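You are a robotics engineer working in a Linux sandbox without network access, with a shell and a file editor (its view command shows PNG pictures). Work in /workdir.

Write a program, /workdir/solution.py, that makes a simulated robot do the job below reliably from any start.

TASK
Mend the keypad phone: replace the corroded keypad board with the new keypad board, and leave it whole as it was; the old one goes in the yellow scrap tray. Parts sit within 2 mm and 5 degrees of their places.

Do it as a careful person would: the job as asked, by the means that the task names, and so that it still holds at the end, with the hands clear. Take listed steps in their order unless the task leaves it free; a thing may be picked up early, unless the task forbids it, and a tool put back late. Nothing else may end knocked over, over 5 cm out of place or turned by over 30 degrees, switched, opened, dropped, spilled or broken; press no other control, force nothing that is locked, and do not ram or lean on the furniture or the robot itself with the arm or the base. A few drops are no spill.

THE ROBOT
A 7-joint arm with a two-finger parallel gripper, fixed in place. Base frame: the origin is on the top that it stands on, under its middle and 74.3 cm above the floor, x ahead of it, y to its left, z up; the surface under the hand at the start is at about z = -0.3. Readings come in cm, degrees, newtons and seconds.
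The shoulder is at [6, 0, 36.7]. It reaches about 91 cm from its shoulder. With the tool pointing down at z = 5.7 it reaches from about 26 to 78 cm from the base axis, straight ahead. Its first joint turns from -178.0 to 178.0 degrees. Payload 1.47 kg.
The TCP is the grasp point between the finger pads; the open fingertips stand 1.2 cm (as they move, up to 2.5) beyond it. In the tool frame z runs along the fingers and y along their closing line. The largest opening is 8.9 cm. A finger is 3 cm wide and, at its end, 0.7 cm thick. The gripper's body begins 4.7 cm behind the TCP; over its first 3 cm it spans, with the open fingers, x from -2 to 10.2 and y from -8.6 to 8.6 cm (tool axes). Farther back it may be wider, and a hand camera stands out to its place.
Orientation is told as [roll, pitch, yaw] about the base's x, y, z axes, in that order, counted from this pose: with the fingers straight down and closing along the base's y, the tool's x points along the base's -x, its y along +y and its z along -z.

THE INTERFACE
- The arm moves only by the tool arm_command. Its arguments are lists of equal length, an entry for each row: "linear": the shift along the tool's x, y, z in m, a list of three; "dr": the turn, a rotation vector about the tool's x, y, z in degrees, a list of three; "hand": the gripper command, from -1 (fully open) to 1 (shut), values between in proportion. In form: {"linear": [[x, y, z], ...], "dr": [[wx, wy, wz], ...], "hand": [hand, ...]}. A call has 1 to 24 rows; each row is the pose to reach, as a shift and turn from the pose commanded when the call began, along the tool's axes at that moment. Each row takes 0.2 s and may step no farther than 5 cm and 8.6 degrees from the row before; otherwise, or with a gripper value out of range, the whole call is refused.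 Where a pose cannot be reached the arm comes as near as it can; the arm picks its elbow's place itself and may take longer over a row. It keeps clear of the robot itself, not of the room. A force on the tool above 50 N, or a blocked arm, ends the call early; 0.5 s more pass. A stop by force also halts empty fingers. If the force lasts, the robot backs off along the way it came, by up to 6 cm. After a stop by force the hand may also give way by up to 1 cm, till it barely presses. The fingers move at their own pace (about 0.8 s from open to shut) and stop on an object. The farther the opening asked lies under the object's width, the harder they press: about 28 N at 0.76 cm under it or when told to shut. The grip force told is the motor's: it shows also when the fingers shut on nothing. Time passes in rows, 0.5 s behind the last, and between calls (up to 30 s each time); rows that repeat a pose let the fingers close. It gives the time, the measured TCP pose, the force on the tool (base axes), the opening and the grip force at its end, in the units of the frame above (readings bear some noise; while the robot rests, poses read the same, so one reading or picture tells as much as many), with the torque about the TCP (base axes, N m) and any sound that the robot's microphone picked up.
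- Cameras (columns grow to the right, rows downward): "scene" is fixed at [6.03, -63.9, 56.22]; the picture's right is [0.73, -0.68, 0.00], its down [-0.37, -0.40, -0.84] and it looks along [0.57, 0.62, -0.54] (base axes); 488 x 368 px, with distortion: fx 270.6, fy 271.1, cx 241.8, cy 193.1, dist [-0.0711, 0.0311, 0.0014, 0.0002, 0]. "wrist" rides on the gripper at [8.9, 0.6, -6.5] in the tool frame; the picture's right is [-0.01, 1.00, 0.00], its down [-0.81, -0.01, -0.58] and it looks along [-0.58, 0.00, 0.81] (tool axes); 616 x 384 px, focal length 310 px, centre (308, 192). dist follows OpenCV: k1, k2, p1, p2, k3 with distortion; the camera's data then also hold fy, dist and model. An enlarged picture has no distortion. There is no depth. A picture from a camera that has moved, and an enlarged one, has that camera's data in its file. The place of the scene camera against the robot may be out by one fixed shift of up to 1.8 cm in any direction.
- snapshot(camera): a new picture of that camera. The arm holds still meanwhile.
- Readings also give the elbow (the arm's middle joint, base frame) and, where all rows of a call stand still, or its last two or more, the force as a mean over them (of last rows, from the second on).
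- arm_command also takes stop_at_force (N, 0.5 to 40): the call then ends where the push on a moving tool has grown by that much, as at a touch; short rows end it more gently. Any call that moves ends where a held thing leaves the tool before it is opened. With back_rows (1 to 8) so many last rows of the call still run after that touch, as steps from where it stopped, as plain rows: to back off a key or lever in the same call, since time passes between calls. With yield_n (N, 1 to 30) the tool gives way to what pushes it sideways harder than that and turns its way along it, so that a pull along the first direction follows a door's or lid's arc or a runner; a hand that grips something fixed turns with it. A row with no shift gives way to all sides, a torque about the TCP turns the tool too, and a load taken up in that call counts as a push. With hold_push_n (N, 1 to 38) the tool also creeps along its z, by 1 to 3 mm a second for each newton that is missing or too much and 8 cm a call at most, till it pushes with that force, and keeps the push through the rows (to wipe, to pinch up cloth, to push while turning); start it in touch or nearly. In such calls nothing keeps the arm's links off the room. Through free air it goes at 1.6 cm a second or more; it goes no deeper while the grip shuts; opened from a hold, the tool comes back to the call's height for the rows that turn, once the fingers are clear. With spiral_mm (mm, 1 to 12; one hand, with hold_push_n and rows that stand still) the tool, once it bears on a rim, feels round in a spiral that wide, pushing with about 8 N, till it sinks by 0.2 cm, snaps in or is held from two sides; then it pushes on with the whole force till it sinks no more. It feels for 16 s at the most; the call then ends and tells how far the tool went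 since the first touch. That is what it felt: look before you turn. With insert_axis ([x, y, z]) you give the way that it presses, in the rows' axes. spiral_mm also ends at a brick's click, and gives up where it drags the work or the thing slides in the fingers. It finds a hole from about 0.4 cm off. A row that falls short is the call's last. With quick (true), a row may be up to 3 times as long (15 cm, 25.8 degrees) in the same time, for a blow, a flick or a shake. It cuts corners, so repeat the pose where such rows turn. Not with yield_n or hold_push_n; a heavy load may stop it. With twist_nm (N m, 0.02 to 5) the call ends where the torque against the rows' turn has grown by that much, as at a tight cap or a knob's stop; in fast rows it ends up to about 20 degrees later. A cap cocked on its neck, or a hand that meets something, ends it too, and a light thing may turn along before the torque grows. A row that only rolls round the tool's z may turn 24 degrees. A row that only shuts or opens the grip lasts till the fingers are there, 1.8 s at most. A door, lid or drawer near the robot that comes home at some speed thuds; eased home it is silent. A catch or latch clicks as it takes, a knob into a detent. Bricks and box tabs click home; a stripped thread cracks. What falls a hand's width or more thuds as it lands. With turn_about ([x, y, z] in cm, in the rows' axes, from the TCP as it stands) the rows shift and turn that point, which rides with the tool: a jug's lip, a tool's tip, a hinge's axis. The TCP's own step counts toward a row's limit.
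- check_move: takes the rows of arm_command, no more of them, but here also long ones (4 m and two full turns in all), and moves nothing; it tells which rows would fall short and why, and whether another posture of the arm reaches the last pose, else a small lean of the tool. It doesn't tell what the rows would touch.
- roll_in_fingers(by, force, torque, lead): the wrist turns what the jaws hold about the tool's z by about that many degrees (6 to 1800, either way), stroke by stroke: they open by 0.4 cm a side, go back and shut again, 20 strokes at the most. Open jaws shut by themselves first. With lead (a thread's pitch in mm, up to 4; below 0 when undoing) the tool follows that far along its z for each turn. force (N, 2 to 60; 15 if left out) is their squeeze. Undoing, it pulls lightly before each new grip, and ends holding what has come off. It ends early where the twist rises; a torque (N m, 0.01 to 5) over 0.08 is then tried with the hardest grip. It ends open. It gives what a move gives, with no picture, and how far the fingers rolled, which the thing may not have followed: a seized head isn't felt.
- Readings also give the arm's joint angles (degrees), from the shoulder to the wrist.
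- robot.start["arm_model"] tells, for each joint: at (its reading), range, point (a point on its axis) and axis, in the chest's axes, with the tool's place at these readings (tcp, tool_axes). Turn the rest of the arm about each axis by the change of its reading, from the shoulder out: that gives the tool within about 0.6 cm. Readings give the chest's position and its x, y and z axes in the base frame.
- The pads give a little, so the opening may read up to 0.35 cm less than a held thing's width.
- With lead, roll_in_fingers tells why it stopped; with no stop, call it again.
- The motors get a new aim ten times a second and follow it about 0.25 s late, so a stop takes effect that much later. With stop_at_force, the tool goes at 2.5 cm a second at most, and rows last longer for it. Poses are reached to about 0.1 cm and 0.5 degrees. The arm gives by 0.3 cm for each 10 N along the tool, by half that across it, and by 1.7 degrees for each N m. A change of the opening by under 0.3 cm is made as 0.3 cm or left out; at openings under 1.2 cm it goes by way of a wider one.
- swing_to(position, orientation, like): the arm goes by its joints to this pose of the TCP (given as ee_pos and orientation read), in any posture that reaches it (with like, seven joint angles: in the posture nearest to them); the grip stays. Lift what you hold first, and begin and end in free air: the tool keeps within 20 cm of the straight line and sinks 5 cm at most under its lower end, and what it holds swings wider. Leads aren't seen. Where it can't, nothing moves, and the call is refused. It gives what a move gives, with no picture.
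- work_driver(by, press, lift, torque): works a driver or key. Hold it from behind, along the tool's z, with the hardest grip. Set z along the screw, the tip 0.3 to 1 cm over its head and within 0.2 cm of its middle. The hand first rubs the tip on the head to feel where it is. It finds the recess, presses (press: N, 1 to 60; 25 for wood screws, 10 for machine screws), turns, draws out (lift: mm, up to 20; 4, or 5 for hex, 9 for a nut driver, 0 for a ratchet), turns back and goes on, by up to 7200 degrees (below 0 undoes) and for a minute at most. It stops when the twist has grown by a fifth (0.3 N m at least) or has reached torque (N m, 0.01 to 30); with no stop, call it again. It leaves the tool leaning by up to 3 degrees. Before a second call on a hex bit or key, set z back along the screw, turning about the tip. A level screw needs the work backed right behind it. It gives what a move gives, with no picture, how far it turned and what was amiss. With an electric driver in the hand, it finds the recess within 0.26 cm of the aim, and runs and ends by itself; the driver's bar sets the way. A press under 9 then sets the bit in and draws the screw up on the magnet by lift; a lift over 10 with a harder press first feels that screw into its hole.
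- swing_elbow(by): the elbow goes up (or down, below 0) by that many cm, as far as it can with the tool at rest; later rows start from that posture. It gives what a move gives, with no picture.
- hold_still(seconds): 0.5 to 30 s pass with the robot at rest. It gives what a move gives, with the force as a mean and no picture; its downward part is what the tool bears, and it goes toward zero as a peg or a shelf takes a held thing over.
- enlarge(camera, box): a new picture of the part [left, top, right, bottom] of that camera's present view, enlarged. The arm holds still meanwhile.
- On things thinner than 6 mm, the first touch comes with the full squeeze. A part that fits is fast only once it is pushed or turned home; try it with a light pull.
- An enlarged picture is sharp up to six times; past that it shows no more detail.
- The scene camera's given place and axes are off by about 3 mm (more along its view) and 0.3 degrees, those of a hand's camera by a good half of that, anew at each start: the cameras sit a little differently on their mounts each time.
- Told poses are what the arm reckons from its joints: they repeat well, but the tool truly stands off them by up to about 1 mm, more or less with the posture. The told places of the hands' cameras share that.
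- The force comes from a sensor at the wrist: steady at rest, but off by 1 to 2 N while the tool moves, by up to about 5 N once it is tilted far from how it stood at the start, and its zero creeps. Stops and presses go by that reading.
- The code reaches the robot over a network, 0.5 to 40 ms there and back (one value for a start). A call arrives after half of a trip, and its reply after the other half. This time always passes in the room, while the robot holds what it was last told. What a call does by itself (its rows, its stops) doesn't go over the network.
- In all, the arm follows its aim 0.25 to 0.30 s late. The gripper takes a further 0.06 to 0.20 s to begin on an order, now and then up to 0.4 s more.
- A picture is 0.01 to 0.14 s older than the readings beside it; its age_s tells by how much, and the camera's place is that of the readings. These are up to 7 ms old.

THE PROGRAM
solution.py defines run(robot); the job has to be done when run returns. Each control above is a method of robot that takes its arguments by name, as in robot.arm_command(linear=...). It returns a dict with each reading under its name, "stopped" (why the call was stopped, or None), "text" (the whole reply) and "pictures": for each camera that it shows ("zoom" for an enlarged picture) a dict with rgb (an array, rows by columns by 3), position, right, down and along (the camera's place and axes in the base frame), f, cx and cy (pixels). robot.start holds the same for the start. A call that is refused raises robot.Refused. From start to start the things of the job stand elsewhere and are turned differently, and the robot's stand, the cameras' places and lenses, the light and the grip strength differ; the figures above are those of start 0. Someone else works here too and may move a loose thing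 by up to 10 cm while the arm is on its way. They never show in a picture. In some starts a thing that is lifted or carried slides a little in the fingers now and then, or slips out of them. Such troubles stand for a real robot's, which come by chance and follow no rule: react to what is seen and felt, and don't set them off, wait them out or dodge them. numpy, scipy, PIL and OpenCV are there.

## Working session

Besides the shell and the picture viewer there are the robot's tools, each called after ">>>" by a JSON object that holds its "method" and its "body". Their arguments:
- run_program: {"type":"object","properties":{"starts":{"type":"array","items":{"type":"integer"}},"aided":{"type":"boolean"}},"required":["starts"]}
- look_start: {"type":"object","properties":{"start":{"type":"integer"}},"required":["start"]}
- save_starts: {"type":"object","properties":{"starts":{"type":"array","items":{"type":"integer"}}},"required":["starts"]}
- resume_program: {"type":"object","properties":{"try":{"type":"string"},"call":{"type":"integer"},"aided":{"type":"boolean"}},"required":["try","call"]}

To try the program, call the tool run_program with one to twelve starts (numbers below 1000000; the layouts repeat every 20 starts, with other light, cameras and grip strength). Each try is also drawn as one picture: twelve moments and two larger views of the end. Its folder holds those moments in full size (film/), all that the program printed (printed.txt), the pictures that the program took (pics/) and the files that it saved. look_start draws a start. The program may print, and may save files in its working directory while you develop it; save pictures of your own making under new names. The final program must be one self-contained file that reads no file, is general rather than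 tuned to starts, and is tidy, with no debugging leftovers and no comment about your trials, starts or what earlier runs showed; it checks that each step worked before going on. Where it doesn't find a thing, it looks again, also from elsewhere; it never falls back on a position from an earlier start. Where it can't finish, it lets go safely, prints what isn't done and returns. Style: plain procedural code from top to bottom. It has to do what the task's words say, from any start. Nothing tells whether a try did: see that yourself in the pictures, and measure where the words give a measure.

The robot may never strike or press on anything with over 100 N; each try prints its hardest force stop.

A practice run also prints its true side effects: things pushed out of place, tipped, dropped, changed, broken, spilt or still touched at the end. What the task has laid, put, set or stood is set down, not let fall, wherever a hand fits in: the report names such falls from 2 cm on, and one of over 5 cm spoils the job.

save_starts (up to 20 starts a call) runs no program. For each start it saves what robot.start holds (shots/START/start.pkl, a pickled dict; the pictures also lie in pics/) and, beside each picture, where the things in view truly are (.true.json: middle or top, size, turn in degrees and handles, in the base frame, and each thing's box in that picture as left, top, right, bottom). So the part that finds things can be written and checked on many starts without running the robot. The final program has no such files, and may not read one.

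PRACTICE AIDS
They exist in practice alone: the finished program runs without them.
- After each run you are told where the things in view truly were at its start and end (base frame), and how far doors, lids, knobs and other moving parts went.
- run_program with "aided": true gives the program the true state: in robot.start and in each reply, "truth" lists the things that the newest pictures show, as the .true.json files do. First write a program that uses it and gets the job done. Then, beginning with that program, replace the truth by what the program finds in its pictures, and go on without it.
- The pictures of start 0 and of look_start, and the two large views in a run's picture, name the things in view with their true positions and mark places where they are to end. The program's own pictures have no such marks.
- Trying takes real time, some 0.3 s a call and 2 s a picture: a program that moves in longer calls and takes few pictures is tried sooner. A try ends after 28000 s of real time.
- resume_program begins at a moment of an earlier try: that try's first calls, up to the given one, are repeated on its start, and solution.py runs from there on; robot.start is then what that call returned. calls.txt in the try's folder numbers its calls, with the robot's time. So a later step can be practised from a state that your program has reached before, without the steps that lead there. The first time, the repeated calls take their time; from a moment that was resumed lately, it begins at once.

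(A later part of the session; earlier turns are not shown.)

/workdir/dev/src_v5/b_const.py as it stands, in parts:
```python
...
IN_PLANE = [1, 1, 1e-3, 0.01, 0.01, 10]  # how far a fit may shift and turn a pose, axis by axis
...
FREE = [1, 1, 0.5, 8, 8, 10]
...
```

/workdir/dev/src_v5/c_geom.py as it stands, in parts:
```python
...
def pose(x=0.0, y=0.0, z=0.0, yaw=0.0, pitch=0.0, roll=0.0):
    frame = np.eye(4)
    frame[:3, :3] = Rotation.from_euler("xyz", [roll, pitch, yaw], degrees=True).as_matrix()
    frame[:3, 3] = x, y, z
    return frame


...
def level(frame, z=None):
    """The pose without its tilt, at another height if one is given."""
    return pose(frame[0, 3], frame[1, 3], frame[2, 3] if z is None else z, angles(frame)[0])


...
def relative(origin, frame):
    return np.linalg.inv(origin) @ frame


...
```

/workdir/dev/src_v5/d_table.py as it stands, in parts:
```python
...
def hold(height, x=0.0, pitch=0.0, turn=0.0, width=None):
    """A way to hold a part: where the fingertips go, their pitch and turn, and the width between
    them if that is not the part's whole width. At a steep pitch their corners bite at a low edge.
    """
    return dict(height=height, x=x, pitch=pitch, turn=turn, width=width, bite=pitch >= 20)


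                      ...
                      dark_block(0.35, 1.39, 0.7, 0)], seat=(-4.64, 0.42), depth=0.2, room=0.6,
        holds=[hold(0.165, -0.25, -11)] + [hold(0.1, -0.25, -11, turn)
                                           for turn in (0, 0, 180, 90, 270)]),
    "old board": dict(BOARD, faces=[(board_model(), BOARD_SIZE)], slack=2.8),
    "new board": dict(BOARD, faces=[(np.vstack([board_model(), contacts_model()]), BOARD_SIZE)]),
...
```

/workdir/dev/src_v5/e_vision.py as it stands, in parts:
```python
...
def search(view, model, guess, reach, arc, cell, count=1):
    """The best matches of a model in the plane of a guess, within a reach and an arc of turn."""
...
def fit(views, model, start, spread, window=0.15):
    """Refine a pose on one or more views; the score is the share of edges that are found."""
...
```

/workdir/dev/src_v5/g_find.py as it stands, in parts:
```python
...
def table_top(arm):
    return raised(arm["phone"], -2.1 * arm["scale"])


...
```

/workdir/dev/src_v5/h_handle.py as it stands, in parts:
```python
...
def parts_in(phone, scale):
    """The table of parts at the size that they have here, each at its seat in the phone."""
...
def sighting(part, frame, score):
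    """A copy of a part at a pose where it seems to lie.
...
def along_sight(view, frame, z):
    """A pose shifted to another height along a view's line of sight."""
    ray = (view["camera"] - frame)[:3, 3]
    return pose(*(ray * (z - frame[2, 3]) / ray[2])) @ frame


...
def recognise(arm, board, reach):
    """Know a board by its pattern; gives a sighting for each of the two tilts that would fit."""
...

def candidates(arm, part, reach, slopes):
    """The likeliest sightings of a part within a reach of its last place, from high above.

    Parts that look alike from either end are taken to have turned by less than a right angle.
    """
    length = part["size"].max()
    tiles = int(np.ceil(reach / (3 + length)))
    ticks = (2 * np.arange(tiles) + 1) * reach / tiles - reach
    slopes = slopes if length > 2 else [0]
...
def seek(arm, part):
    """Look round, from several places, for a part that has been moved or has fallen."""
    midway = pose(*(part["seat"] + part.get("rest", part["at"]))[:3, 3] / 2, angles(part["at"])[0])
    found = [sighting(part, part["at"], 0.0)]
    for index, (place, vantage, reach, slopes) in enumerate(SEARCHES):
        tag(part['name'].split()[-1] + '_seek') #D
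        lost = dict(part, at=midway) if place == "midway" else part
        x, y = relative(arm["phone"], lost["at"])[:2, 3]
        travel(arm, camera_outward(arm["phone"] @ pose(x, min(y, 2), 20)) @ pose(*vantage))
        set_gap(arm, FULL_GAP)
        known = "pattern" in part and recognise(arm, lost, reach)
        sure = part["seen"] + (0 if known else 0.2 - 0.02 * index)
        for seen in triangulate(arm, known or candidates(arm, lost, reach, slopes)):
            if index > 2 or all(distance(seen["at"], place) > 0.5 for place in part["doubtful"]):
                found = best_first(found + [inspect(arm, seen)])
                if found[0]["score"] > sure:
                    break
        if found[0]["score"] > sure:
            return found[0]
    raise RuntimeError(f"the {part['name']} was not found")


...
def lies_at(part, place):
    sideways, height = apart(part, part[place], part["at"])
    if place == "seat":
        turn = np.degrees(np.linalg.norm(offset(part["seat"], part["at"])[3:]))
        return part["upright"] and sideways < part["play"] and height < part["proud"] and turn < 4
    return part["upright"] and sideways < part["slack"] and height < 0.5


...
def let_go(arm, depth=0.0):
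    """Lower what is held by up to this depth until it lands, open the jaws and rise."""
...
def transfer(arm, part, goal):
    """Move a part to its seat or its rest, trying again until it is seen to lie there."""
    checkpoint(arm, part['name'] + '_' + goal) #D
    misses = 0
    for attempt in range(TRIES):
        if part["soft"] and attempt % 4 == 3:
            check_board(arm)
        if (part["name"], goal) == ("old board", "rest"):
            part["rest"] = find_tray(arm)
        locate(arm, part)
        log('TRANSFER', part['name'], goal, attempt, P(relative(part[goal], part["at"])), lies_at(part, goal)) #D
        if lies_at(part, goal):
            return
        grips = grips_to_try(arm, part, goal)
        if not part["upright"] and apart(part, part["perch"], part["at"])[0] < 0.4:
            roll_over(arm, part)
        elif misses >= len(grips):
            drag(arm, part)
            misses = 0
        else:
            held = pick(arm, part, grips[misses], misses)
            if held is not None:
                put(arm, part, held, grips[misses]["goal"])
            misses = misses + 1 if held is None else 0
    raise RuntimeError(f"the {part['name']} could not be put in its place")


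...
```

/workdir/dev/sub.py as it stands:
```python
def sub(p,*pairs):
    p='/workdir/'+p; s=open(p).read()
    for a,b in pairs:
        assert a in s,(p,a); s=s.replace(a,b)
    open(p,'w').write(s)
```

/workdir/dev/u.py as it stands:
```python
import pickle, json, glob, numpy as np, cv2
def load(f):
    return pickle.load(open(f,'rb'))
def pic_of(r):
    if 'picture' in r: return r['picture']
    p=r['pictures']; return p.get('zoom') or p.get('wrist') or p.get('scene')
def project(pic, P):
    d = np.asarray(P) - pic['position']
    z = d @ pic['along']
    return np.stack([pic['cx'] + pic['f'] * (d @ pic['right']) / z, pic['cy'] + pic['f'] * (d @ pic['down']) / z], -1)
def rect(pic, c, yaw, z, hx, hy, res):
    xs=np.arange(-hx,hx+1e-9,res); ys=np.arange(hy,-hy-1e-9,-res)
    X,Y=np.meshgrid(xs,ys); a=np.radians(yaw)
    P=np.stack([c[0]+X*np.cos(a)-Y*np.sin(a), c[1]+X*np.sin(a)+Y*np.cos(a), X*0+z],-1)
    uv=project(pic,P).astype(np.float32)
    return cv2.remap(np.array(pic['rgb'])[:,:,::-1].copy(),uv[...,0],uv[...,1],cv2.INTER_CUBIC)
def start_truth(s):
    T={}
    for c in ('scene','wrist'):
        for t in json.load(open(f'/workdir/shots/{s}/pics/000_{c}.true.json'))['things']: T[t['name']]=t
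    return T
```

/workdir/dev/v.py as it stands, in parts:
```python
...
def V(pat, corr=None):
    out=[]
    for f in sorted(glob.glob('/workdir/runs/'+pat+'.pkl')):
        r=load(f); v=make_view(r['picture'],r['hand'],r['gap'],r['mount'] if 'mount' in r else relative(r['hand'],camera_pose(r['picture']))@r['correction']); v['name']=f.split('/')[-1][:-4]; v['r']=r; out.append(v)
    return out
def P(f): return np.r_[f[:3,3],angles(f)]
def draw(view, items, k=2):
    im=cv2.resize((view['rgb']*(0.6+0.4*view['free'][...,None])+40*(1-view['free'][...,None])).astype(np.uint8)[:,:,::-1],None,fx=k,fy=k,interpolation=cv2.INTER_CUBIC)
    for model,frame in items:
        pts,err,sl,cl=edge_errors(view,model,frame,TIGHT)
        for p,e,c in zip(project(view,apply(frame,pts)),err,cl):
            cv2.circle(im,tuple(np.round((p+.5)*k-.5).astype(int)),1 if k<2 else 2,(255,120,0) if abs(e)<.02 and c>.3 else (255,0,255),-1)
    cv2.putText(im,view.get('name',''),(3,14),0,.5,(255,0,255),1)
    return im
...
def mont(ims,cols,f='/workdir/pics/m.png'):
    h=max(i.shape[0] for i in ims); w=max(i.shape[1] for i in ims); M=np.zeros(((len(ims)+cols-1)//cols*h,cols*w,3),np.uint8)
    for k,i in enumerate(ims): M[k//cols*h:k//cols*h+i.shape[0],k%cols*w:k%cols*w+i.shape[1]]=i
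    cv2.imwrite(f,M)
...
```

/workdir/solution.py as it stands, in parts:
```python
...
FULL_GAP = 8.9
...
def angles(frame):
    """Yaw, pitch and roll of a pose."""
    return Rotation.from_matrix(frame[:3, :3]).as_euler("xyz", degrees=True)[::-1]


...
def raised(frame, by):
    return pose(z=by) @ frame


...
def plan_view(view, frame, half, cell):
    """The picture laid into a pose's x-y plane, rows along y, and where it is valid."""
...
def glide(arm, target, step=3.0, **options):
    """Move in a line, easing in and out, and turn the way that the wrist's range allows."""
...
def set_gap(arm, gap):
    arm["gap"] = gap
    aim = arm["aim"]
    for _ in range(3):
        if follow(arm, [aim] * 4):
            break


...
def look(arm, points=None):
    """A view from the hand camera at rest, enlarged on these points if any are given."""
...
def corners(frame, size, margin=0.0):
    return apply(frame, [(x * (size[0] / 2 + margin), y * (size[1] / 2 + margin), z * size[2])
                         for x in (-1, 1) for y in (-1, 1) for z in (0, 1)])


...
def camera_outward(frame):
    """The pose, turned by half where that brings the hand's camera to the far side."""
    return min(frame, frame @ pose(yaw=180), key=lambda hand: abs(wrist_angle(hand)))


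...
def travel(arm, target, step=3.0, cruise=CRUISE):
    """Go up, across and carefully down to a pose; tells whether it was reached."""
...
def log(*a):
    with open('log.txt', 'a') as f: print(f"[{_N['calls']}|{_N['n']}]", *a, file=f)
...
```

```bash
cd /workdir; dev/S 048 | cut -c1-330; dev/S 049 | cut -c1-330; for d in runs/05[023]*; do bash dev/L $(basename $d) | awk '/TRANSFER/{p=($0~/earpiece/)?$4:""} p&&$2=="grip"{printf "%s:%s ", substr(p,1,1),$3}'; done; echo; bash dev/L 052_start308 | awk -F'[][|]' '$2>=396 && $2<=430' | cut -c1-150
```

```text
048_start0 fron>1 keym>1 UNSEEN dome>2 DROP BLK BLK BLK BLK DRAG SOUGHT BLK BLK BLK BLK DRAG SOUGHT BLK BLK BLK BLK DRAG SOUGHT BLK BLK BLK BLK DRAG SOUGHT BLK BLK BLK BLK DRAG SOUGHT BLK BLK BLK BLK | Stopped: the display could not be put in its
048_start2 DROP SOUGHT fron>2 keym>2 dome>2 DROP BLK BLK BLK BLK DRAG SOUGHT BLK BLK BLK BLK DRAG SOUGHT BLK BLK BLK BLK DRAG SOUGHT BLK BLK BLK BLK DRAG SOUGHT BLK BLK BLK BLK DRAG SOUGHT BLK BLK disp>29 DROP SOUGHT DRAG SOUGHT BLK BLK BLK BLK BLK DRAG SOUGHT BLK BLK SOUGHT BLK BLK DRAG SOUGHT BLK BLK BLK BLK DRAG BLK BLK BLK B
048_start4 REACH fron>1 keym>1 dome>5 DROP SLIP REACH disp>3 DROP REACH REACH REACH SOUGHT ROLL ROLL earp>6 DROP | Stopped: the old board was not found. Not do
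048_start16 REACH fron>1 keym>1 dome>3 DROP disp>2 DROP SOUGHT BLK BLK earp>4 DROP BLK BLK DRAG BLK BLK BLK DRAG | Stopped: the old board was not found. Not do
049_start0 fron>1 REACH SLIP REACH REACH REACH REACH REACH SOUGHT REACH REACH REACH REACH REACH REACH REACH REACH REACH REACH REACH REACH REACH REACH REACH REACH REACH REACH REACH REACH REACH REACH REACH REACH REACH REACH REACH REACH REACH REACH REACH REACH REACH REACH REACH REACH REACH REACH REACH REACH REACH REACH REACH REACH 
049_start2 fron>1 keym>1 dome>2 DROP SOUGHT disp>2 DROP SOUGHT ROLL ROLL earp>5 DROP SOUGHT SLIP old>2 REACH DROP SOUGHT new<2 DROP SOUGHT earp<4 DROP SOUGHT SOUGHT disp<4 b dome<6 keym<1 fron<1 P12:0.12 P20:0.14 P28:0.00 | The phone is mended and the corroded board i
049_start4 REACH fron>1 keym>1 dome>3 DROP disp>2 SOUGHT DROP SOUGHT earp>2 DROP SOUGHT old>3 REACH DROP DRAG new<8 SOUGHT DROP SOUGHT earp<4 DROP SOUGHT BLK disp<4 dome<1 keym<1 fron<1 P12:0.08 P20:-0.03 | The phone is mended and the corroded board i
049_start6 fron>1 keym>1 dome>3 DROP SOUGHT disp>2 DROP SOUGHT BLK DRAG ROLL ROLL earp>7 DROP SOUGHT BLK old>3 REACH DROP SOUGHT new<2 DROP SOUGHT DRAG BLK DRAG BLK BLK DRAG BLK BLK BLK | Stopped: the earpiece could not be put in it
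049_start8 fron>1 keym>1 dome>3 DROP SOUGHT disp>2 DROP SOUGHT earp>2 DROP DRAG old>3 DROP | Stopped: the new board was not found. Not do
049_start9 fron>1 keym>1 dome>2 DROP SOUGHT disp>2 DROP SOUGHT BLK SOUGHT DRAG ROLL earp>7 DROP SOUGHT SOUGHT DRAG SOUGHT DRAG REACH SLIP old>5 DROP SOUGHT new<2 DROP SOUGHT earp<4 DROP SOUGHT disp<2 dome<1 UNSEEN | Stopped: the keymat was not found. Not done:
049_start12 fron>1 keym>1 dome>2 DROP SOUGHT disp>2 DROP SOUGHT ROLL SOUGHT DRAG SOUGHT SOUGHT earp>6 SOUGHT DRAG BLK BLK BLK BLK DRAG BLK BLK BLK | Stopped: the old board could not be put in i
049_start16 REACH fron>1 UP keym>3 dome>3 DROP SOUGHT disp>2 DROP SOUGHT ROLL ROLL earp>5 DROP | Stopped: the old board was not found. Not do
r:.332 r:-.008 s:-.008 r:.016 s:.016 r:.063 s:.003 r:.031 s:-.019 r:.064 s:.014 r:.020 s:.020 r:.081 s:.001 r:.024 s:.062 s:.024 r:.117 r:.047 s:-.003 r:-.008 s:-.008 r:.054 s:-.006 r:.018 s:-.002 r:.043 s:.003 r:.023 s:.023 r:.005 s:.005 r:.028 s:-.002 s:-.002 s:-.002 s:-.012 s:-.002 r:.026 s:.046 r:.071 s:.031 r:.029 s:-.011 r:.021 s:.021 r:.033 s:.003 r:.089 s:.019 r:.027 s:.027 r:.012 s:.012 r:.020 s:.020 r:.042 s:.022 r:.002 s:.002 r:-.000 s:-.000 r:.012 s:-.028 r:.069 s:-.021 r:-.001 s:.039 r:.085 s:.015 r:.009 s:.009 r:.078 r:.021 s:.021 r:.067 s:-.023 
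[400|78] miss [-.002 .007 .015 -.193 -. -.037] [37.5, 27.4, -4.2, 138.9, -40.6, 5.6, -108.9]
[401|78] grip .033 .004 [40.95, 26.12, 5.11] [.0, -11.0, 3.0] F [.1, .2, -.1] gap 1.4 grip 17.2 []
[404|79] measure earpiece 1 [-.005 .031 -. -.052] .95 free [.05 .024 -.046 -.192 .643 -.236] .97 bow .0
[404|79] below 0
[404|79] up [40.94, 26.1, 6.22] [.0, -11.0, 3.0] F [.0, .5, -.2] gap 1.4 grip 17.4 []
[404|79] TRUE oblong earpiece [40.2, 26.1, 3.5] [.7, 1.4, .3] 3.0 0 [3.3, 3.6]
[406|79] STOPPED [41.14, 18.63, 3.27] [.1, -11.0, 3.0] F [.3, .2, .0] gap 1.15 grip .1 ['stopped in row 4: the held thing left the tool; th']
[406|79] CARRY STOPPED
[406|79] TRUE oblong earpiece [40.8, 17.6, -.2] [.7, 1.4, .3] 2.0 0 [-.4, .0]
[408|80] measure earpiece 1 [-.457 -.808 -. .254] .48 free [.269 -1.003 -.642 .982 2.387 .913] .82 bow .0
[408|80] below 0
[419|83] measure earpiece 3 [.393 -1.034 -.407 -.71] .69 free [.378 -1.027 -.391 -.511 1.505 .038] .7 bow .0
[419|83] measure earpiece 3 [.378 -.78 -.393 -.7] .5 free [.383 -.788 -.397 -1.071 -.613 -.488] .5 bow .0
[419|83] measure earpiece 3 [-.387 -.728 .28 -.432] .35 free [-.226 -.79 .265 1.849 -3.066 4.643] .49 bow .0
[419|83] LOCATE earpiece [.393 -1.034 -.407 -.71 -. -.] .69 True .4
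[419|83] TRUE oblong earpiece [40.8, 17.6, -.2] [.7, 1.4, .3] 2.0 0 [-.4, .0]
[428|86] measure earpiece 3 [-.034 .016 .023 .609] .63 free [-.055 .023 .046 .366 2.439 -.032] .67 bow .0
[428|86] measure earpiece 3 [-.041 .028 .028 .148] .7 free [-.03 .029 .025 .591 -3.12 1.146] .7 bow .0
[428|86] measure earpiece 3 [-.401 .036 -.306 -.27] .37 free [-.095 -.031 -.098 -.656 1.25 -1.739] .53 bow .0
[428|86] TRANSFER earpiece rest 1 [.359 -.994 .016 -.062 -. .] True
```

```bash
cd /workdir/dev; cat > t29.py <<'E'
import v
from v import *
import pickle
v.log=lambda *a: print(*a)
st=pickle.load(open(glob.glob('/workdir/runs/053_start317/state_earpiece*')[0],'rb'))
arm=dict(st); arm['parts']=parts_in(arm['phone'],arm['scale'])
for k,f in st['_poses'].items(): arm['parts'][k].update(f)
e=arm['parts']['earpiece']; print(P(e['seat']))
W=lambda n:V(f'053_start317/{n:03d}_*')[0]
m=e['faces'][1]['model']
g=pose(52.4,18.0,e['seat'][2,3]+.08,-126,0,6)
vs=[W(75),W(80),W(85)]
f,s=fit(vs,m,g,FREE,.3); f,s=fit(vs,m,f,FREE); print(P(f),s,P(relative(arm['phone'],f)))
ims=[]
for n in (75,80,85,76,77,78,79):
    w=W(n); print(n,fit([w],m,f,IN_PLANE)[1],[(round(a,2),P(b)[:4]) for a,b in search(w,m,level(f),.5,10,.042,1)])
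    ims.append(draw(w,[(m,f)],1))
mont(ims[:6],2)
E
python t29.py
```

```text
[  53.069   16.961    1.577 -136.68     0.       0.   ]
[  52.351   17.981    1.685 -127.054   -4.191    4.675] 0.6271448317645304 [-4.81  -1.234  0.527  9.626 -4.191  4.675]
75 0.6999472142216152 [(0.56, array([  52.67 ,   17.845,    1.685, -127.054]))]
80 0.705846293113393 [(0.65, array([  52.351,   17.981,    1.685, -129.554]))]
85 0.7436138240397889 [(0.71, array([  52.318,   18.006,    1.685, -129.554]))]
76 0.683473038921959 [(0.64, array([  52.351,   17.981,    1.685, -129.554]))]
77 0.6517000084659936 [(0.65, array([  52.351,   17.981,    1.685, -129.554]))]
78 0.7210378004993474 [(0.69, array([  52.351,   17.981,    1.685, -129.554]))]
79 0.6816954387962585 [(0.64, array([  52.351,   17.981,    1.685, -129.554]))]
```

View /workdir/pics/m.png

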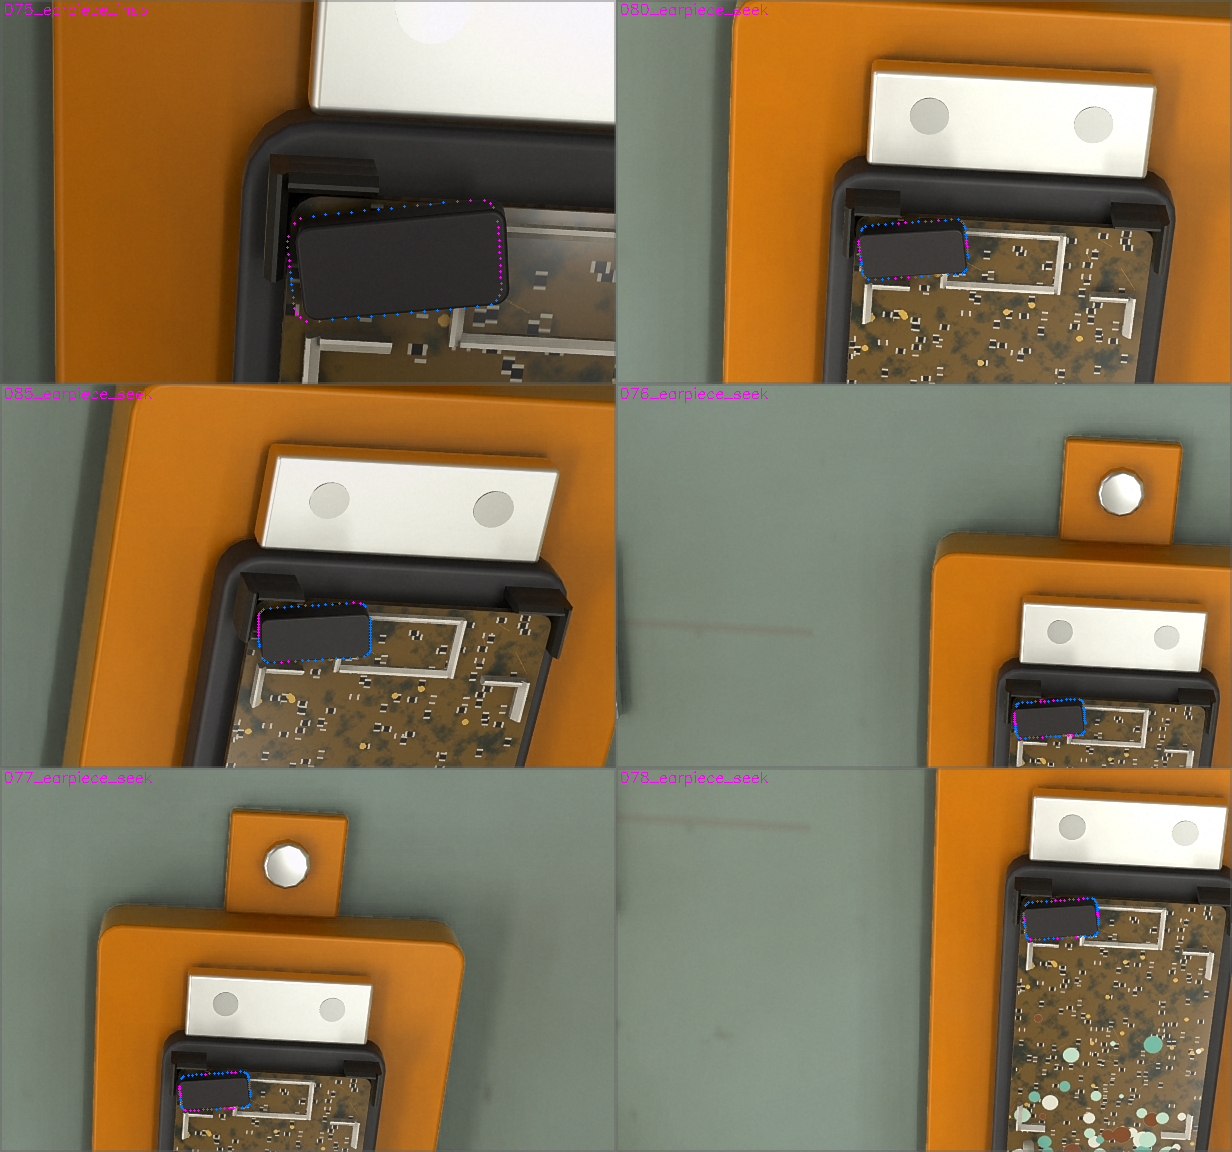

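```bash
cd /workdir/dev; diff -rq src_v5 ../src; cat > t30.py <<'E'
import v
from v import *
import pickle,time
v.log=lambda *a: print(*a)
st=pickle.load(open(glob.glob('/workdir/runs/053_start317/state_earpiece*')[0],'rb'))
arm=dict(st); arm['parts']=parts_in(arm['phone'],arm['scale'])
for k,f in st['_poses'].items(): arm['parts'][k].update(f)
e=arm['parts']['earpiece']
W=lambda n:V(f'053_start317/{n:03d}_*')[0]
true=pose(52.351,17.981,1.685,-127)
views=[W(n) for n in (76,77,78,79)]
print('true on the line of sight',P(along_sight(views[0],true,table_top(arm)[2,3]+1.5)))
it=iter(views); v.look=lambda a,p: next(it)
e['at']=pose(51.7,18.5,table_top(arm)[2,3]+.4,-136.8)
allf=[]; bf=v.best_first
def spy(s):
    r=bf(s); allf[:]=r; return r
v.best_first=spy
t=time.time(); candidates(arm,e,4.4,[0]); print(time.time()-t)
for s in allf[:30]: print(s['upright'],s['size'][2].round(1),round(s['score'],2),P(s['at'])[:4])
E
python t30.py
```

```text
true on the line of sight [  51.974   17.558    0.561 -127.       0.       0.   ]
  candidate False 0.7 0.74 [  52.365   18.175    0.561 -133.897    0.       0.   ]
  candidate False 0.7 0.73 [ 47.791  14.972   0.561 -64.219   0.      0.   ]
  candidate False 0.7 0.72 [ 50.709  11.738   0.561 144.813   0.      0.   ]
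  candidate True 0.3 0.71 [  54.011   16.803    0.561 -136.8      0.       0.   ]
  candidate False 0.7 0.71 [ 55.589  16.672   0.561 -49.703   0.      0.   ]
7.195388555526733
False 0.7 0.74 [  52.365   18.175    0.561 -133.897]
False 0.7 0.73 [ 47.791  14.972   0.561 -64.219]
False 0.7 0.72 [ 50.709  11.738   0.561 144.813]
True 0.3 0.71 [  54.011   16.803    0.561 -136.8  ]
False 0.7 0.71 [ 55.589  16.672   0.561 -49.703]
False 0.7 0.71 [ 55.636  16.721   0.561 -49.703]
True 0.3 0.68 [  53.654   17.183    0.561 -136.8  ]
False 0.7 0.68 [  52.818   16.637    0.561 -139.703]
False 0.7 0.68 [ 52.742  19.589   0.561 139.006]
True 0.3 0.67 [  54.089   16.738    0.561 -133.988]
False 0.7 0.67 [ 52.831  19.645   0.561 136.103]
False 0.7 0.66 [ 55.589  16.672   0.561 133.2  ]
True 0.3 0.66 [  50.515   12.389    0.561 -136.8  ]
True 0.3 0.66 [  54.126   16.718    0.561 -133.988]
False 0.7 0.66 [ 52.86   19.613   0.561 -46.8  ]
False 0.7 0.65 [  54.36    20.89     0.561 -128.09 ]
False 0.7 0.65 [  52.275   18.204    0.561 -128.09 ]
False 0.7 0.64 [ 47.86   14.898   0.561 -61.316]
False 0.7 0.64 [ 47.886  15.061   0.561 147.716]
True 0.3 0.63 [  53.653   17.203    0.561 -133.988]
False 0.3 0.62 [  54.516   16.265    0.561 -133.897]
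True 0.3 0.62 [  53.799   17.067    0.561 -133.988]
False 0.3 0.62 [  54.578   16.159    0.561 -133.897]
False 0.3 0.62 [  54.56    16.198    0.561 -133.897]
False 0.3 0.61 [  54.346   20.948    0.561 -128.09 ]
False 0.3 0.61 [  52.081   18.295    0.561 -130.994]
True 0.3 0.6 [ 52.68   13.887   0.561 133.2  ]
False 0.3 0.59 [  54.63    21.216    0.561 -136.8  ]
False 0.3 0.59 [  54.387   20.861    0.561 -128.09 ]
False 0.3 0.59 [  56.881   18.248    0.561 -145.51 ]
```

```bash
cd /workdir; cat > /tmp/e.py <<'E'
import sys; sys.path.insert(0,'dev')
from sub import sub
sub('src/h_handle.py',
('''def candidates(arm, part, reach, slopes):''','''def midway(part):
    middle = (part["seat"] + part.get("rest", part["at"]))[:3, 3] / 2
    return pose(*middle, angles(part["at"])[0])


def overview(arm, frame, vantage=(-4, 0)):
    """Go high above a place, open the jaws so that they hide little, and look."""
    x, y = relative(arm["phone"], frame)[:2, 3]
    travel(arm, camera_outward(arm["phone"] @ pose(x, min(y, 2), 20)) @ pose(*vantage))
    set_gap(arm, FULL_GAP)
    return look(arm)


def newly_dark(arm, part):
    """Sightings of a dark part, face by face, where its overview has darkened most."""
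    plane, cell = level(midway(part), table_top(arm)[2, 3] + 1.5), 0.1
    before, was_free = plan_view(part["overview"], plane, 12, cell)
    after, free = plan_view(overview(arm, midway(part)), plane, 12, cell)
    change = np.log((before.max(2) + 10) / (after.max(2) + 10))
    change = (change - np.median(change[was_free & free])) * (was_free & free)
    spots = cv2.GaussianBlur(change, (0, 0), 3) - cv2.GaussianBlur(change, (0, 0), 10)
    guess = plane @ pose(*(np.array(cv2.minMaxLoc(spots)[3]) - len(spots) // 2) * cell, -0.2)
    log('  newly dark', round(spots.max(), 2), P(guess)) #D
    view = look(arm, corners(guess, part["size"], 1.5))
    return [sighting(dict(part, **face), frame, score) for face in part["faces"]
            for score, frame in search(view, face["model"], guess, 0.45, 90, 0.04)]


def candidates(arm, part, reach, slopes):'''),
('''    midway = pose(*(part["seat"] + part.get("rest", part["at"]))[:3, 3] / 2, angles(part["at"])[0])
    found = [sighting(part, part["at"], 0.0)]''','''    found = [sighting(part, part["at"], 0.0)]'''),
('''        lost = dict(part, at=midway) if place == "midway" else part
        x, y = relative(arm["phone"], lost["at"])[:2, 3]
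        travel(arm, camera_outward(arm["phone"] @ pose(x, min(y, 2), 20)) @ pose(*vantage))
        set_gap(arm, FULL_GAP)
        known = "pattern" in part and recognise(arm, lost, reach)
''','''        lost = dict(part, at=midway(part)) if place == "midway" else part
        if index == 0 and "overview" in part:
            known = newly_dark(arm, part)
        else:
            overview(arm, lost["at"], vantage)
            known = "pattern" in part and recognise(arm, lost, reach)
'''),
('''        if lies_at(part, goal):
            return
        grips''','''        if lies_at(part, goal):
            part.pop("overview", None)
            return
        if attempt == 0 and part["name"] == "earpiece":
            part["overview"] = overview(arm, midway(part))
        grips'''),
)
sub('src/d_table.py',
('''        holds=[hold(0.165, -0.25, -11)] + [hold(0.1, -0.25, -11, turn)
                                           for turn in (0, 0, 180, 90, 270)]),''',
'''        holds=[hold(0.165, -0.25, -11)]
        + [hold(0.1, -0.25, -11, turn) for turn in (0, 0, 180, 90, 270)]
        + [hold(0.1, x, -11, turn) for x, turn in ((0.3, 90), (0.3, 270), (0.1, 0), (0.1, 180))]),'''))
E
python /tmp/e.py; cp dev/m.py dev/m_drop2.py; cat > dev/m.py <<'E'
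_SEED=7
import random as _random, time as _time
_put = put; _H = {'armed': False, 'n': 0}; _T0=_time.time()
def put(arm, part, held, goal):
    if _H['armed'] and part['name'] == 'earpiece' and goal in ('seat', 'rest'):
        _H['armed'] = False; _H['n'] += 1
        rnd = _random.Random(str((round(arm['scale'], 3), _H['n'], _SEED)))
        x, y = rnd.uniform(-1.2, 1.2), -rnd.uniform(0.5, 4.8)
        c = part['seat'] @ pose(x, y, 1.1, rnd.uniform(-20, 20))
        travel(arm, c @ np.linalg.inv(held), 1.5, part['cruise'])
        glide(arm, raised(c @ pose(pitch=rnd.uniform(-14, 0), roll=rnd.uniform(-15, 15)) @ np.linalg.inv(held), 1.0), 1.5)
        set_gap(arm, part['width'] + .8); log('HARNESS DROP', goal, round(x, 2), round(y, 2))
        part['at'] = level(c, table_top(arm)[2, 3] + 0.4) @ pose(rnd.uniform(-1, 1), rnd.uniform(-2, 2))
        return let_go(arm)
    return _put(arm, part, held, goal)
_locate = locate
def locate(arm, part, doubt=0.0):
    if _time.time()-_T0>3600: raise RuntimeError('harness time')
    _locate(arm, part, doubt)
def scrap_board(arm):
    for goal in ('seat', 'rest') * 20:
        if _time.time()-_T0>2400: break
        _H['armed'] = True
        transfer(arm, arm['parts']['earpiece'], goal)
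    raise RuntimeError('harness done')
E
python dev/build.py final; awk 'length>100' solution.py; python dev/build.py exp
```

```text
(no output)
```

>>> {"method": "run_program", "body": {"starts": [317,304,312,301,308,305,311,314], "aided": true}}

```text
start 317: the program ran to its end; ended at 1406 s after 1149 calls; force stops 0; side effects: none; picture: runs/054_start317/film.png
truly, at the start (base frame, cm): new keypad board middle [38.5, -0.3, 0.5], turned -133.0 degrees; rubber keymat middle [47.8, 11.9, 1.9], turned -136.0 degrees; red front shell middle [49.7, 13.8, 1.6], turned -136.0 degrees; yellow scrap tray top [31.9, 19.5, -0.6], turned -118.0 degrees; yellow scrap tray middle [31.9, 19.5, 0.1], turned -118.0 degrees; circuit board mat middle [41.0, -2.6, -0.4], turned -133.0 degrees; spare parts mat middle [64.2, 26.1, -0.4], turned -136.0 degrees; keypad phone leaflet middle [64.2, -9.7, 12.8], turned -135.0 degrees
truly, at the end (base frame, cm): new keypad board middle [38.5, -0.3, 0.5], turned -133.0 degrees; oblong earpiece middle [44.1, 27.0, -0.3], turned -52.0 degrees; small display middle [44.8, 26.3, -0.8], turned -137.0 degrees; white dome sheet middle [61.1, 23.8, 0.2], turned -136.0 degrees; rubber keymat middle [66.6, 29.0, 0.4], turned -138.0 degrees; red front shell middle [69.6, 20.4, 0.6], turned -136.0 degrees; corroded keypad board middle [49.7, 13.8, 1.7], turned -136.0 degrees; yellow scrap tray top [31.9, 19.5, -0.6], turned -118.0 degrees; spare parts mat middle [64.2, 26.1, -0.4], turned -136.0 degrees; yellow scrap tray middle [31.9, 19.5, 0.1], turned -118.0 degrees; circuit board mat middle [41.0, -2.6, -0.4], turned -133.0 degrees; small parts mat middle [78.3, 39.6, -0.4], turned -136.0 degrees;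 narrow cover plate middle [82.1, 34.5, 0.2], turned -136.0 degrees; keypad phone leaflet middle [64.2, -9.7, 12.8], turned -135.0 degrees; charging board middle [81.7, 43.4, 0.3], turned -136.0 degrees; link ribbon middle [86.7, 30.8, 0.4], turned -136.0 degrees
Stopped: the earpiece was not found. Not done: scrap the old board, rebuild it on the new board, close the shell.

start 304: the program ran to its end; ended at 1588 s after 1231 calls; force stops 0; side effects: kp old board was dropped, not set down; picture: runs/054_start304/film.png
truly, at the start (base frame, cm): new keypad board middle [68.7, 28.7, 0.9], turned -1.0 degrees; rubber keymat middle [48.3, 24.7, 2.4], turned -1.0 degrees; red front shell middle [45.6, 24.7, 2.1], turned -1.0 degrees; yellow scrap tray top [60.2, 16.4, 0.0], turned 10.0 degrees; yellow scrap tray middle [60.2, 16.4, 0.6], turned 10.0 degrees
truly, at the end (base frame, cm): new keypad board middle [68.7, 28.7, 0.9], turned -1.0 degrees; oblong earpiece middle [61.7, 25.6, 0.2], turned 148.0 degrees; small display middle [40.5, 12.3, -0.2], turned 0.0 degrees; white dome sheet middle [30.2, 25.3, 0.8], turned 0.0 degrees; rubber keymat middle [23.0, 25.3, 1.0], turned -1.0 degrees; red front shell middle [26.7, 33.7, 1.2], turned -1.0 degrees; corroded keypad board middle [36.9, 29.4, 0.9], turned -77.0 degrees; yellow scrap tray top [60.2, 16.4, 0.0], turned 10.0 degrees; yellow scrap tray middle [60.2, 16.4, 0.7], turned 10.0 degrees; circuit board mat middle [68.8, 32.4, 0.2], turned -1.0 degrees; spare parts mat middle [26.7, 26.1, 0.2], turned -1.0 degrees; keypad phone leaflet middle [48.0, 52.2, 12.0], turned -1.0 degrees; camera bezel middle [12.2, 25.9, 1.0], turned -1.0 degrees; copper heat plate middle [12.6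, 32.4, 0.9], turned -1.0 degrees
Stopped: the earpiece was not found. Not done: scrap the old board, rebuild it on the new board, close the shell.

start 312: the program ran to its end; ended at 2568 s after 2115 calls; force stops 0; side effects: kp old board was dropped, not set down; picture: runs/054_start312/film.png
truly, at the start (base frame, cm): new keypad board middle [42.3, -1.8, 1.4], turned -137.0 degrees; rubber keymat middle [52.3, 10.8, 2.6], turned -136.0 degrees; red front shell middle [54.1, 12.6, 2.3], turned -136.0 degrees; yellow scrap tray top [28.5, 9.0, 0.2], turned -140.0 degrees; circuit board mat middle [44.7, -4.4, 0.5], turned -137.0 degrees; keypad phone leaflet middle [69.9, -7.9, 12.2], turned -137.0 degrees; yellow scrap tray middle [28.5, 9.0, 0.9], turned -140.0 degrees
truly, at the end (base frame, cm): new keypad board middle [42.3, -1.8, 1.4], turned -137.0 degrees; small display middle [49.0, 25.1, 0.0], turned -136.0 degrees; white dome sheet middle [65.4, 22.7, 1.2], turned -136.0 degrees; rubber keymat middle [71.3, 28.4, 1.3], turned -136.0 degrees; red front shell middle [73.8, 20.0, 1.5], turned -136.0 degrees; corroded keypad board middle [41.0, 16.2, 0.1], turned -23.0 degrees; yellow scrap tray top [28.5, 9.0, 0.2], turned -140.0 degrees; spare parts mat middle [68.4, 25.2, 0.5], turned -136.0 degrees; camera bezel middle [78.3, 35.4, 1.2], turned -136.0 degrees; selfie camera middle [74.8, 39.5, 1.2], turned -136.0 degrees; copper heat plate middle [82.4, 30.8, 1.1], turned -136.0 degrees; vibration motor middle [72.8, 44.6, 1.2], turned -136.0 degrees; small camera module middle [78.3, 43.0, 1.3], turned -136.0 degrees; loudspeaker box middle [82.2, 39.2, 1.3], turned -136.0 degrees; narrow cover plate middle [85.8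, 34.1, 1.1], turned -136.0 degrees; small parts mat middle [82.4, 38.8, 0.5], turned -136.0 degrees
Stopped: the earpiece was not found. Not done: scrap the old board, rebuild it on the new board, close the shell.

start 301: the program ran to its end; ended at 1869 s after 1536 calls; force stops 0; side effects: none; picture: runs/054_start301/film.png
truly, at the start (base frame, cm): new keypad board middle [42.1, 1.3, 1.2], turned -133.0 degrees; rubber keymat middle [50.7, 17.9, 2.7], turned -128.0 degrees; red front shell middle [52.4, 20.2, 2.4], turned -128.0 degrees; yellow scrap tray top [35.1, 20.5, 0.1], turned -151.0 degrees; circuit board mat middle [44.7, -1.2, 0.4], turned -133.0 degrees; keypad phone leaflet middle [72.6, 2.3, 12.5], turned -129.0 degrees; yellow scrap tray middle [35.1, 20.5, 0.9], turned -151.0 degrees
truly, at the end (base frame, cm): new keypad board middle [42.1, 1.3, 1.2], turned -133.0 degrees; oblong earpiece middle [46.0, 31.5, 0.3], turned -111.0 degrees; small display middle [45.7, 31.7, -0.1], turned -128.0 degrees; white dome sheet middle [62.1, 31.2, 1.0], turned -128.0 degrees; rubber keymat middle [67.0, 37.7, 1.2], turned -128.0 degrees; red front shell middle [70.7, 29.7, 1.5], turned -128.0 degrees; corroded keypad board middle [52.4, 20.1, 2.5], turned -128.0 degrees; yellow scrap tray top [35.1, 20.5, 0.1], turned -151.0 degrees; spare parts mat middle [65.0, 34.5, 0.4], turned -128.0 degrees; yellow scrap tray middle [35.1, 20.5, 0.9], turned -151.0 degrees; keypad phone leaflet middle [72.6, 2.3, 12.5], turned -129.0 degrees; small parts mat middle [77.0, 49.8, 0.3], turned -128.0 degrees; circuit board mat middle [44.7, -1.2, 0.4], turned -133.0 degrees
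Stopped: the earpiece was not found. Not done: scrap the old board, rebuild it on the new board, close the shell.

start 308: the program ran to its end; ended at 3025 s after 2212 calls; force stops 0; side effects: none; picture: runs/054_start308/film.png
truly, at the start (base frame, cm): new keypad board middle [64.9, 32.1, 1.1], turned 8.0 degrees; rubber keymat middle [47.8, 26.5, 2.5], turned 3.0 degrees; red front shell middle [45.0, 26.4, 2.2], turned 3.0 degrees; yellow scrap tray top [63.7, 10.3, 0.0], turned 19.0 degrees; yellow scrap tray middle [63.7, 10.3, 0.7], turned 19.0 degrees
truly, at the end (base frame, cm): new keypad board middle [64.9, 32.1, 1.1], turned 8.0 degrees; oblong earpiece middle [40.4, 18.6, -0.2], turned -177.0 degrees; small display middle [40.8, 13.7, -0.2], turned 3.0 degrees; white dome sheet middle [29.6, 26.2, 0.8], turned 3.0 degrees; rubber keymat middle [22.2, 25.8, 1.0], turned 3.0 degrees; red front shell middle [25.5, 34.0, 1.2], turned 3.0 degrees; corroded keypad board middle [45.0, 26.4, 2.3], turned 3.0 degrees; yellow scrap tray top [63.7, 10.3, 0.0], turned 19.0 degrees; yellow scrap tray middle [63.7, 10.3, 0.7], turned 19.0 degrees; spare parts mat middle [25.9, 26.5, 0.2], turned 3.0 degrees; circuit board mat middle [64.5, 35.3, 0.3], turned 8.0 degrees; keypad phone leaflet middle [43.6, 53.1, 12.4], turned 2.0 degrees
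Stopped: harness done. Not done: scrap the old board, rebuild it on the new board, close the shell.

start 305: the program ran to its end; ended at 4324 s after 3413 calls; force stops 1, the hardest at 50 N; side effects: kp old board was dropped, not set down; picture: runs/054_start305/film.png
truly, at the start (base frame, cm): new keypad board middle [36.7, 3.0, 1.2], turned -132.0 degrees; rubber keymat middle [47.5, 17.8, 2.4], turned -134.0 degrees; red front shell middle [49.3, 19.6, 2.1], turned -134.0 degrees; yellow scrap tray top [29.6, 29.8, 0.1], turned -161.0 degrees; yellow scrap tray middle [29.6, 29.8, 0.8], turned -161.0 degrees; circuit board mat middle [39.5, 0.5, 0.4], turned -132.0 degrees
truly, at the end (base frame, cm): new keypad board middle [36.7, 3.0, 1.2], turned -132.0 degrees; oblong earpiece middle [50.2, 21.4, 2.0], turned -44.0 degrees; small display middle [43.8, 32.0, -0.1], turned -134.0 degrees; white dome sheet middle [61.1, 30.5, 1.0], turned -129.0 degrees; rubber keymat middle [65.8, 35.4, 1.2], turned -135.0 degrees; red front shell middle [69.0, 27.3, 1.4], turned -135.0 degrees; corroded keypad board middle [35.2, 21.9, 0.0], turned 11.0 degrees; yellow scrap tray top [29.6, 29.8, 0.1], turned -161.0 degrees; yellow scrap tray middle [29.6, 29.8, 0.8], turned -161.0 degrees; circuit board mat middle [39.5, 0.5, 0.4], turned -132.0 degrees; spare parts mat middle [63.4, 32.8, 0.4], turned -135.0 degrees; keypad phone leaflet middle [70.3, 2.1, 13.8], turned -135.0 degrees
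Stopped: harness time. Not done: scrap the old board, rebuild it on the new board, close the shell.

start 311: the program ran to its end; ended at 904 s after 773 calls; force stops 0; side effects: none; picture: runs/054_start311/film.png
truly, at the start (base frame, cm): new keypad board middle [36.2, -2.9, 1.3], turned -141.0 degrees; rubber keymat middle [46.6, 13.1, 2.9], turned -134.0 degrees; red front shell middle [48.6, 15.1, 2.6], turned -134.0 degrees; yellow scrap tray top [32.9, 20.3, 0.3], turned -136.0 degrees; yellow scrap tray middle [32.9, 20.3, 1.1], turned -136.0 degrees; spare parts mat middle [62.5, 28.1, 0.5], turned -134.0 degrees; circuit board mat middle [38.3, -5.5, 0.5], turned -141.0 degrees; camera bezel middle [72.0, 38.6, 1.2], turned -134.0 degrees
truly, at the end (base frame, cm): new keypad board middle [36.2, -2.9, 1.3], turned -141.0 degrees; oblong earpiece middle [44.9, 22.1, 0.1], turned -146.0 degrees; small display middle [43.3, 26.9, 0.1], turned -143.0 degrees; white dome sheet middle [59.4, 25.6, 1.1], turned -134.0 degrees; rubber keymat middle [64.9, 31.3, 1.4], turned -134.0 degrees; red front shell middle [67.9, 22.9, 1.6], turned -134.0 degrees; corroded keypad board middle [48.5, 15.1, 2.7], turned -134.0 degrees; yellow scrap tray top [35.9, 20.4, 0.3], turned -136.0 degrees; yellow scrap tray middle [35.9, 20.4, 1.1], turned -136.0 degrees; spare parts mat middle [62.5, 28.1, 0.5], turned -134.0 degrees; circuit board mat middle [38.3, -5.5, 0.5], turned -141.0 degrees; keypad phone leaflet middle [74.0, 1.8, 14.0], turned -136.0 degrees; camera bezel middle [72.0, 38.6, 1.2], turned -134.0 degrees; copper heat plate middle [76.4, 33.9, 1.2], turned -134.0 degrees; loudspeaker box middle [75.8, 42.5, 1.3], turned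 -134.0 degrees; small parts mat middle [76.0, 42.1, 0.5], turned -134.0 degrees
Stopped: the earpiece could not be put in its place. Not done: scrap the old board, rebuild it on the new board, close the shell.

start 314: the program ran to its end; ended at 2843 s after 2365 calls; force stops 0; side effects: none; picture: runs/054_start314/film.png
truly, at the start (base frame, cm): new keypad board middle [36.8, 6.7, 0.6], turned -128.0 degrees; rubber keymat middle [43.4, 20.9, 2.1], turned -130.0 degrees; red front shell middle [45.2, 23.1, 1.8], turned -130.0 degrees; yellow scrap tray top [26.1, 12.5, -0.5], turned -135.0 degrees; keypad phone leaflet middle [68.4, 8.0, 13.5], turned -130.0 degrees; circuit board mat middle [39.6, 4.4, -0.3], turned -128.0 degrees; yellow scrap tray middle [26.1, 12.5, 0.2], turned -135.0 degrees; spare parts mat middle [58.2, 37.0, -0.3], turned -130.0 degrees
truly, at the end (base frame, cm): new keypad board middle [36.8, 6.7, 0.6], turned -128.0 degrees; oblong earpiece middle [48.3, 26.7, 1.9], turned -130.0 degrees; small display middle [38.8, 34.9, -0.7], turned -130.0 degrees; white dome sheet middle [55.5, 34.7, 0.4], turned -120.0 degrees; rubber keymat middle [60.2, 39.8, 0.6], turned -130.0 degrees; red front shell middle [64.0, 31.9, 0.8], turned -130.0 degrees; corroded keypad board middle [45.2, 23.1, 1.8], turned -130.0 degrees; yellow scrap tray top [26.1, 12.5, -0.5], turned -135.0 degrees; circuit board mat middle [39.6, 4.4, -0.3], turned -128.0 degrees; keypad phone leaflet middle [68.4, 8.0, 13.5], turned -130.0 degrees; spare parts mat middle [58.2, 36.9, -0.3], turned -130.0 degrees; yellow scrap tray middle [26.1, 12.5, 0.2], turned -135.0 degrees; camera bezel middle [66.9, 47.9, 0.4], turned -130.0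 degrees; copper heat plate middle [71.3, 43.8, 0.4], turned -130.0 degrees
Stopped: harness done. Not done: scrap the old board, rebuild it on the new board, close the shell.
```

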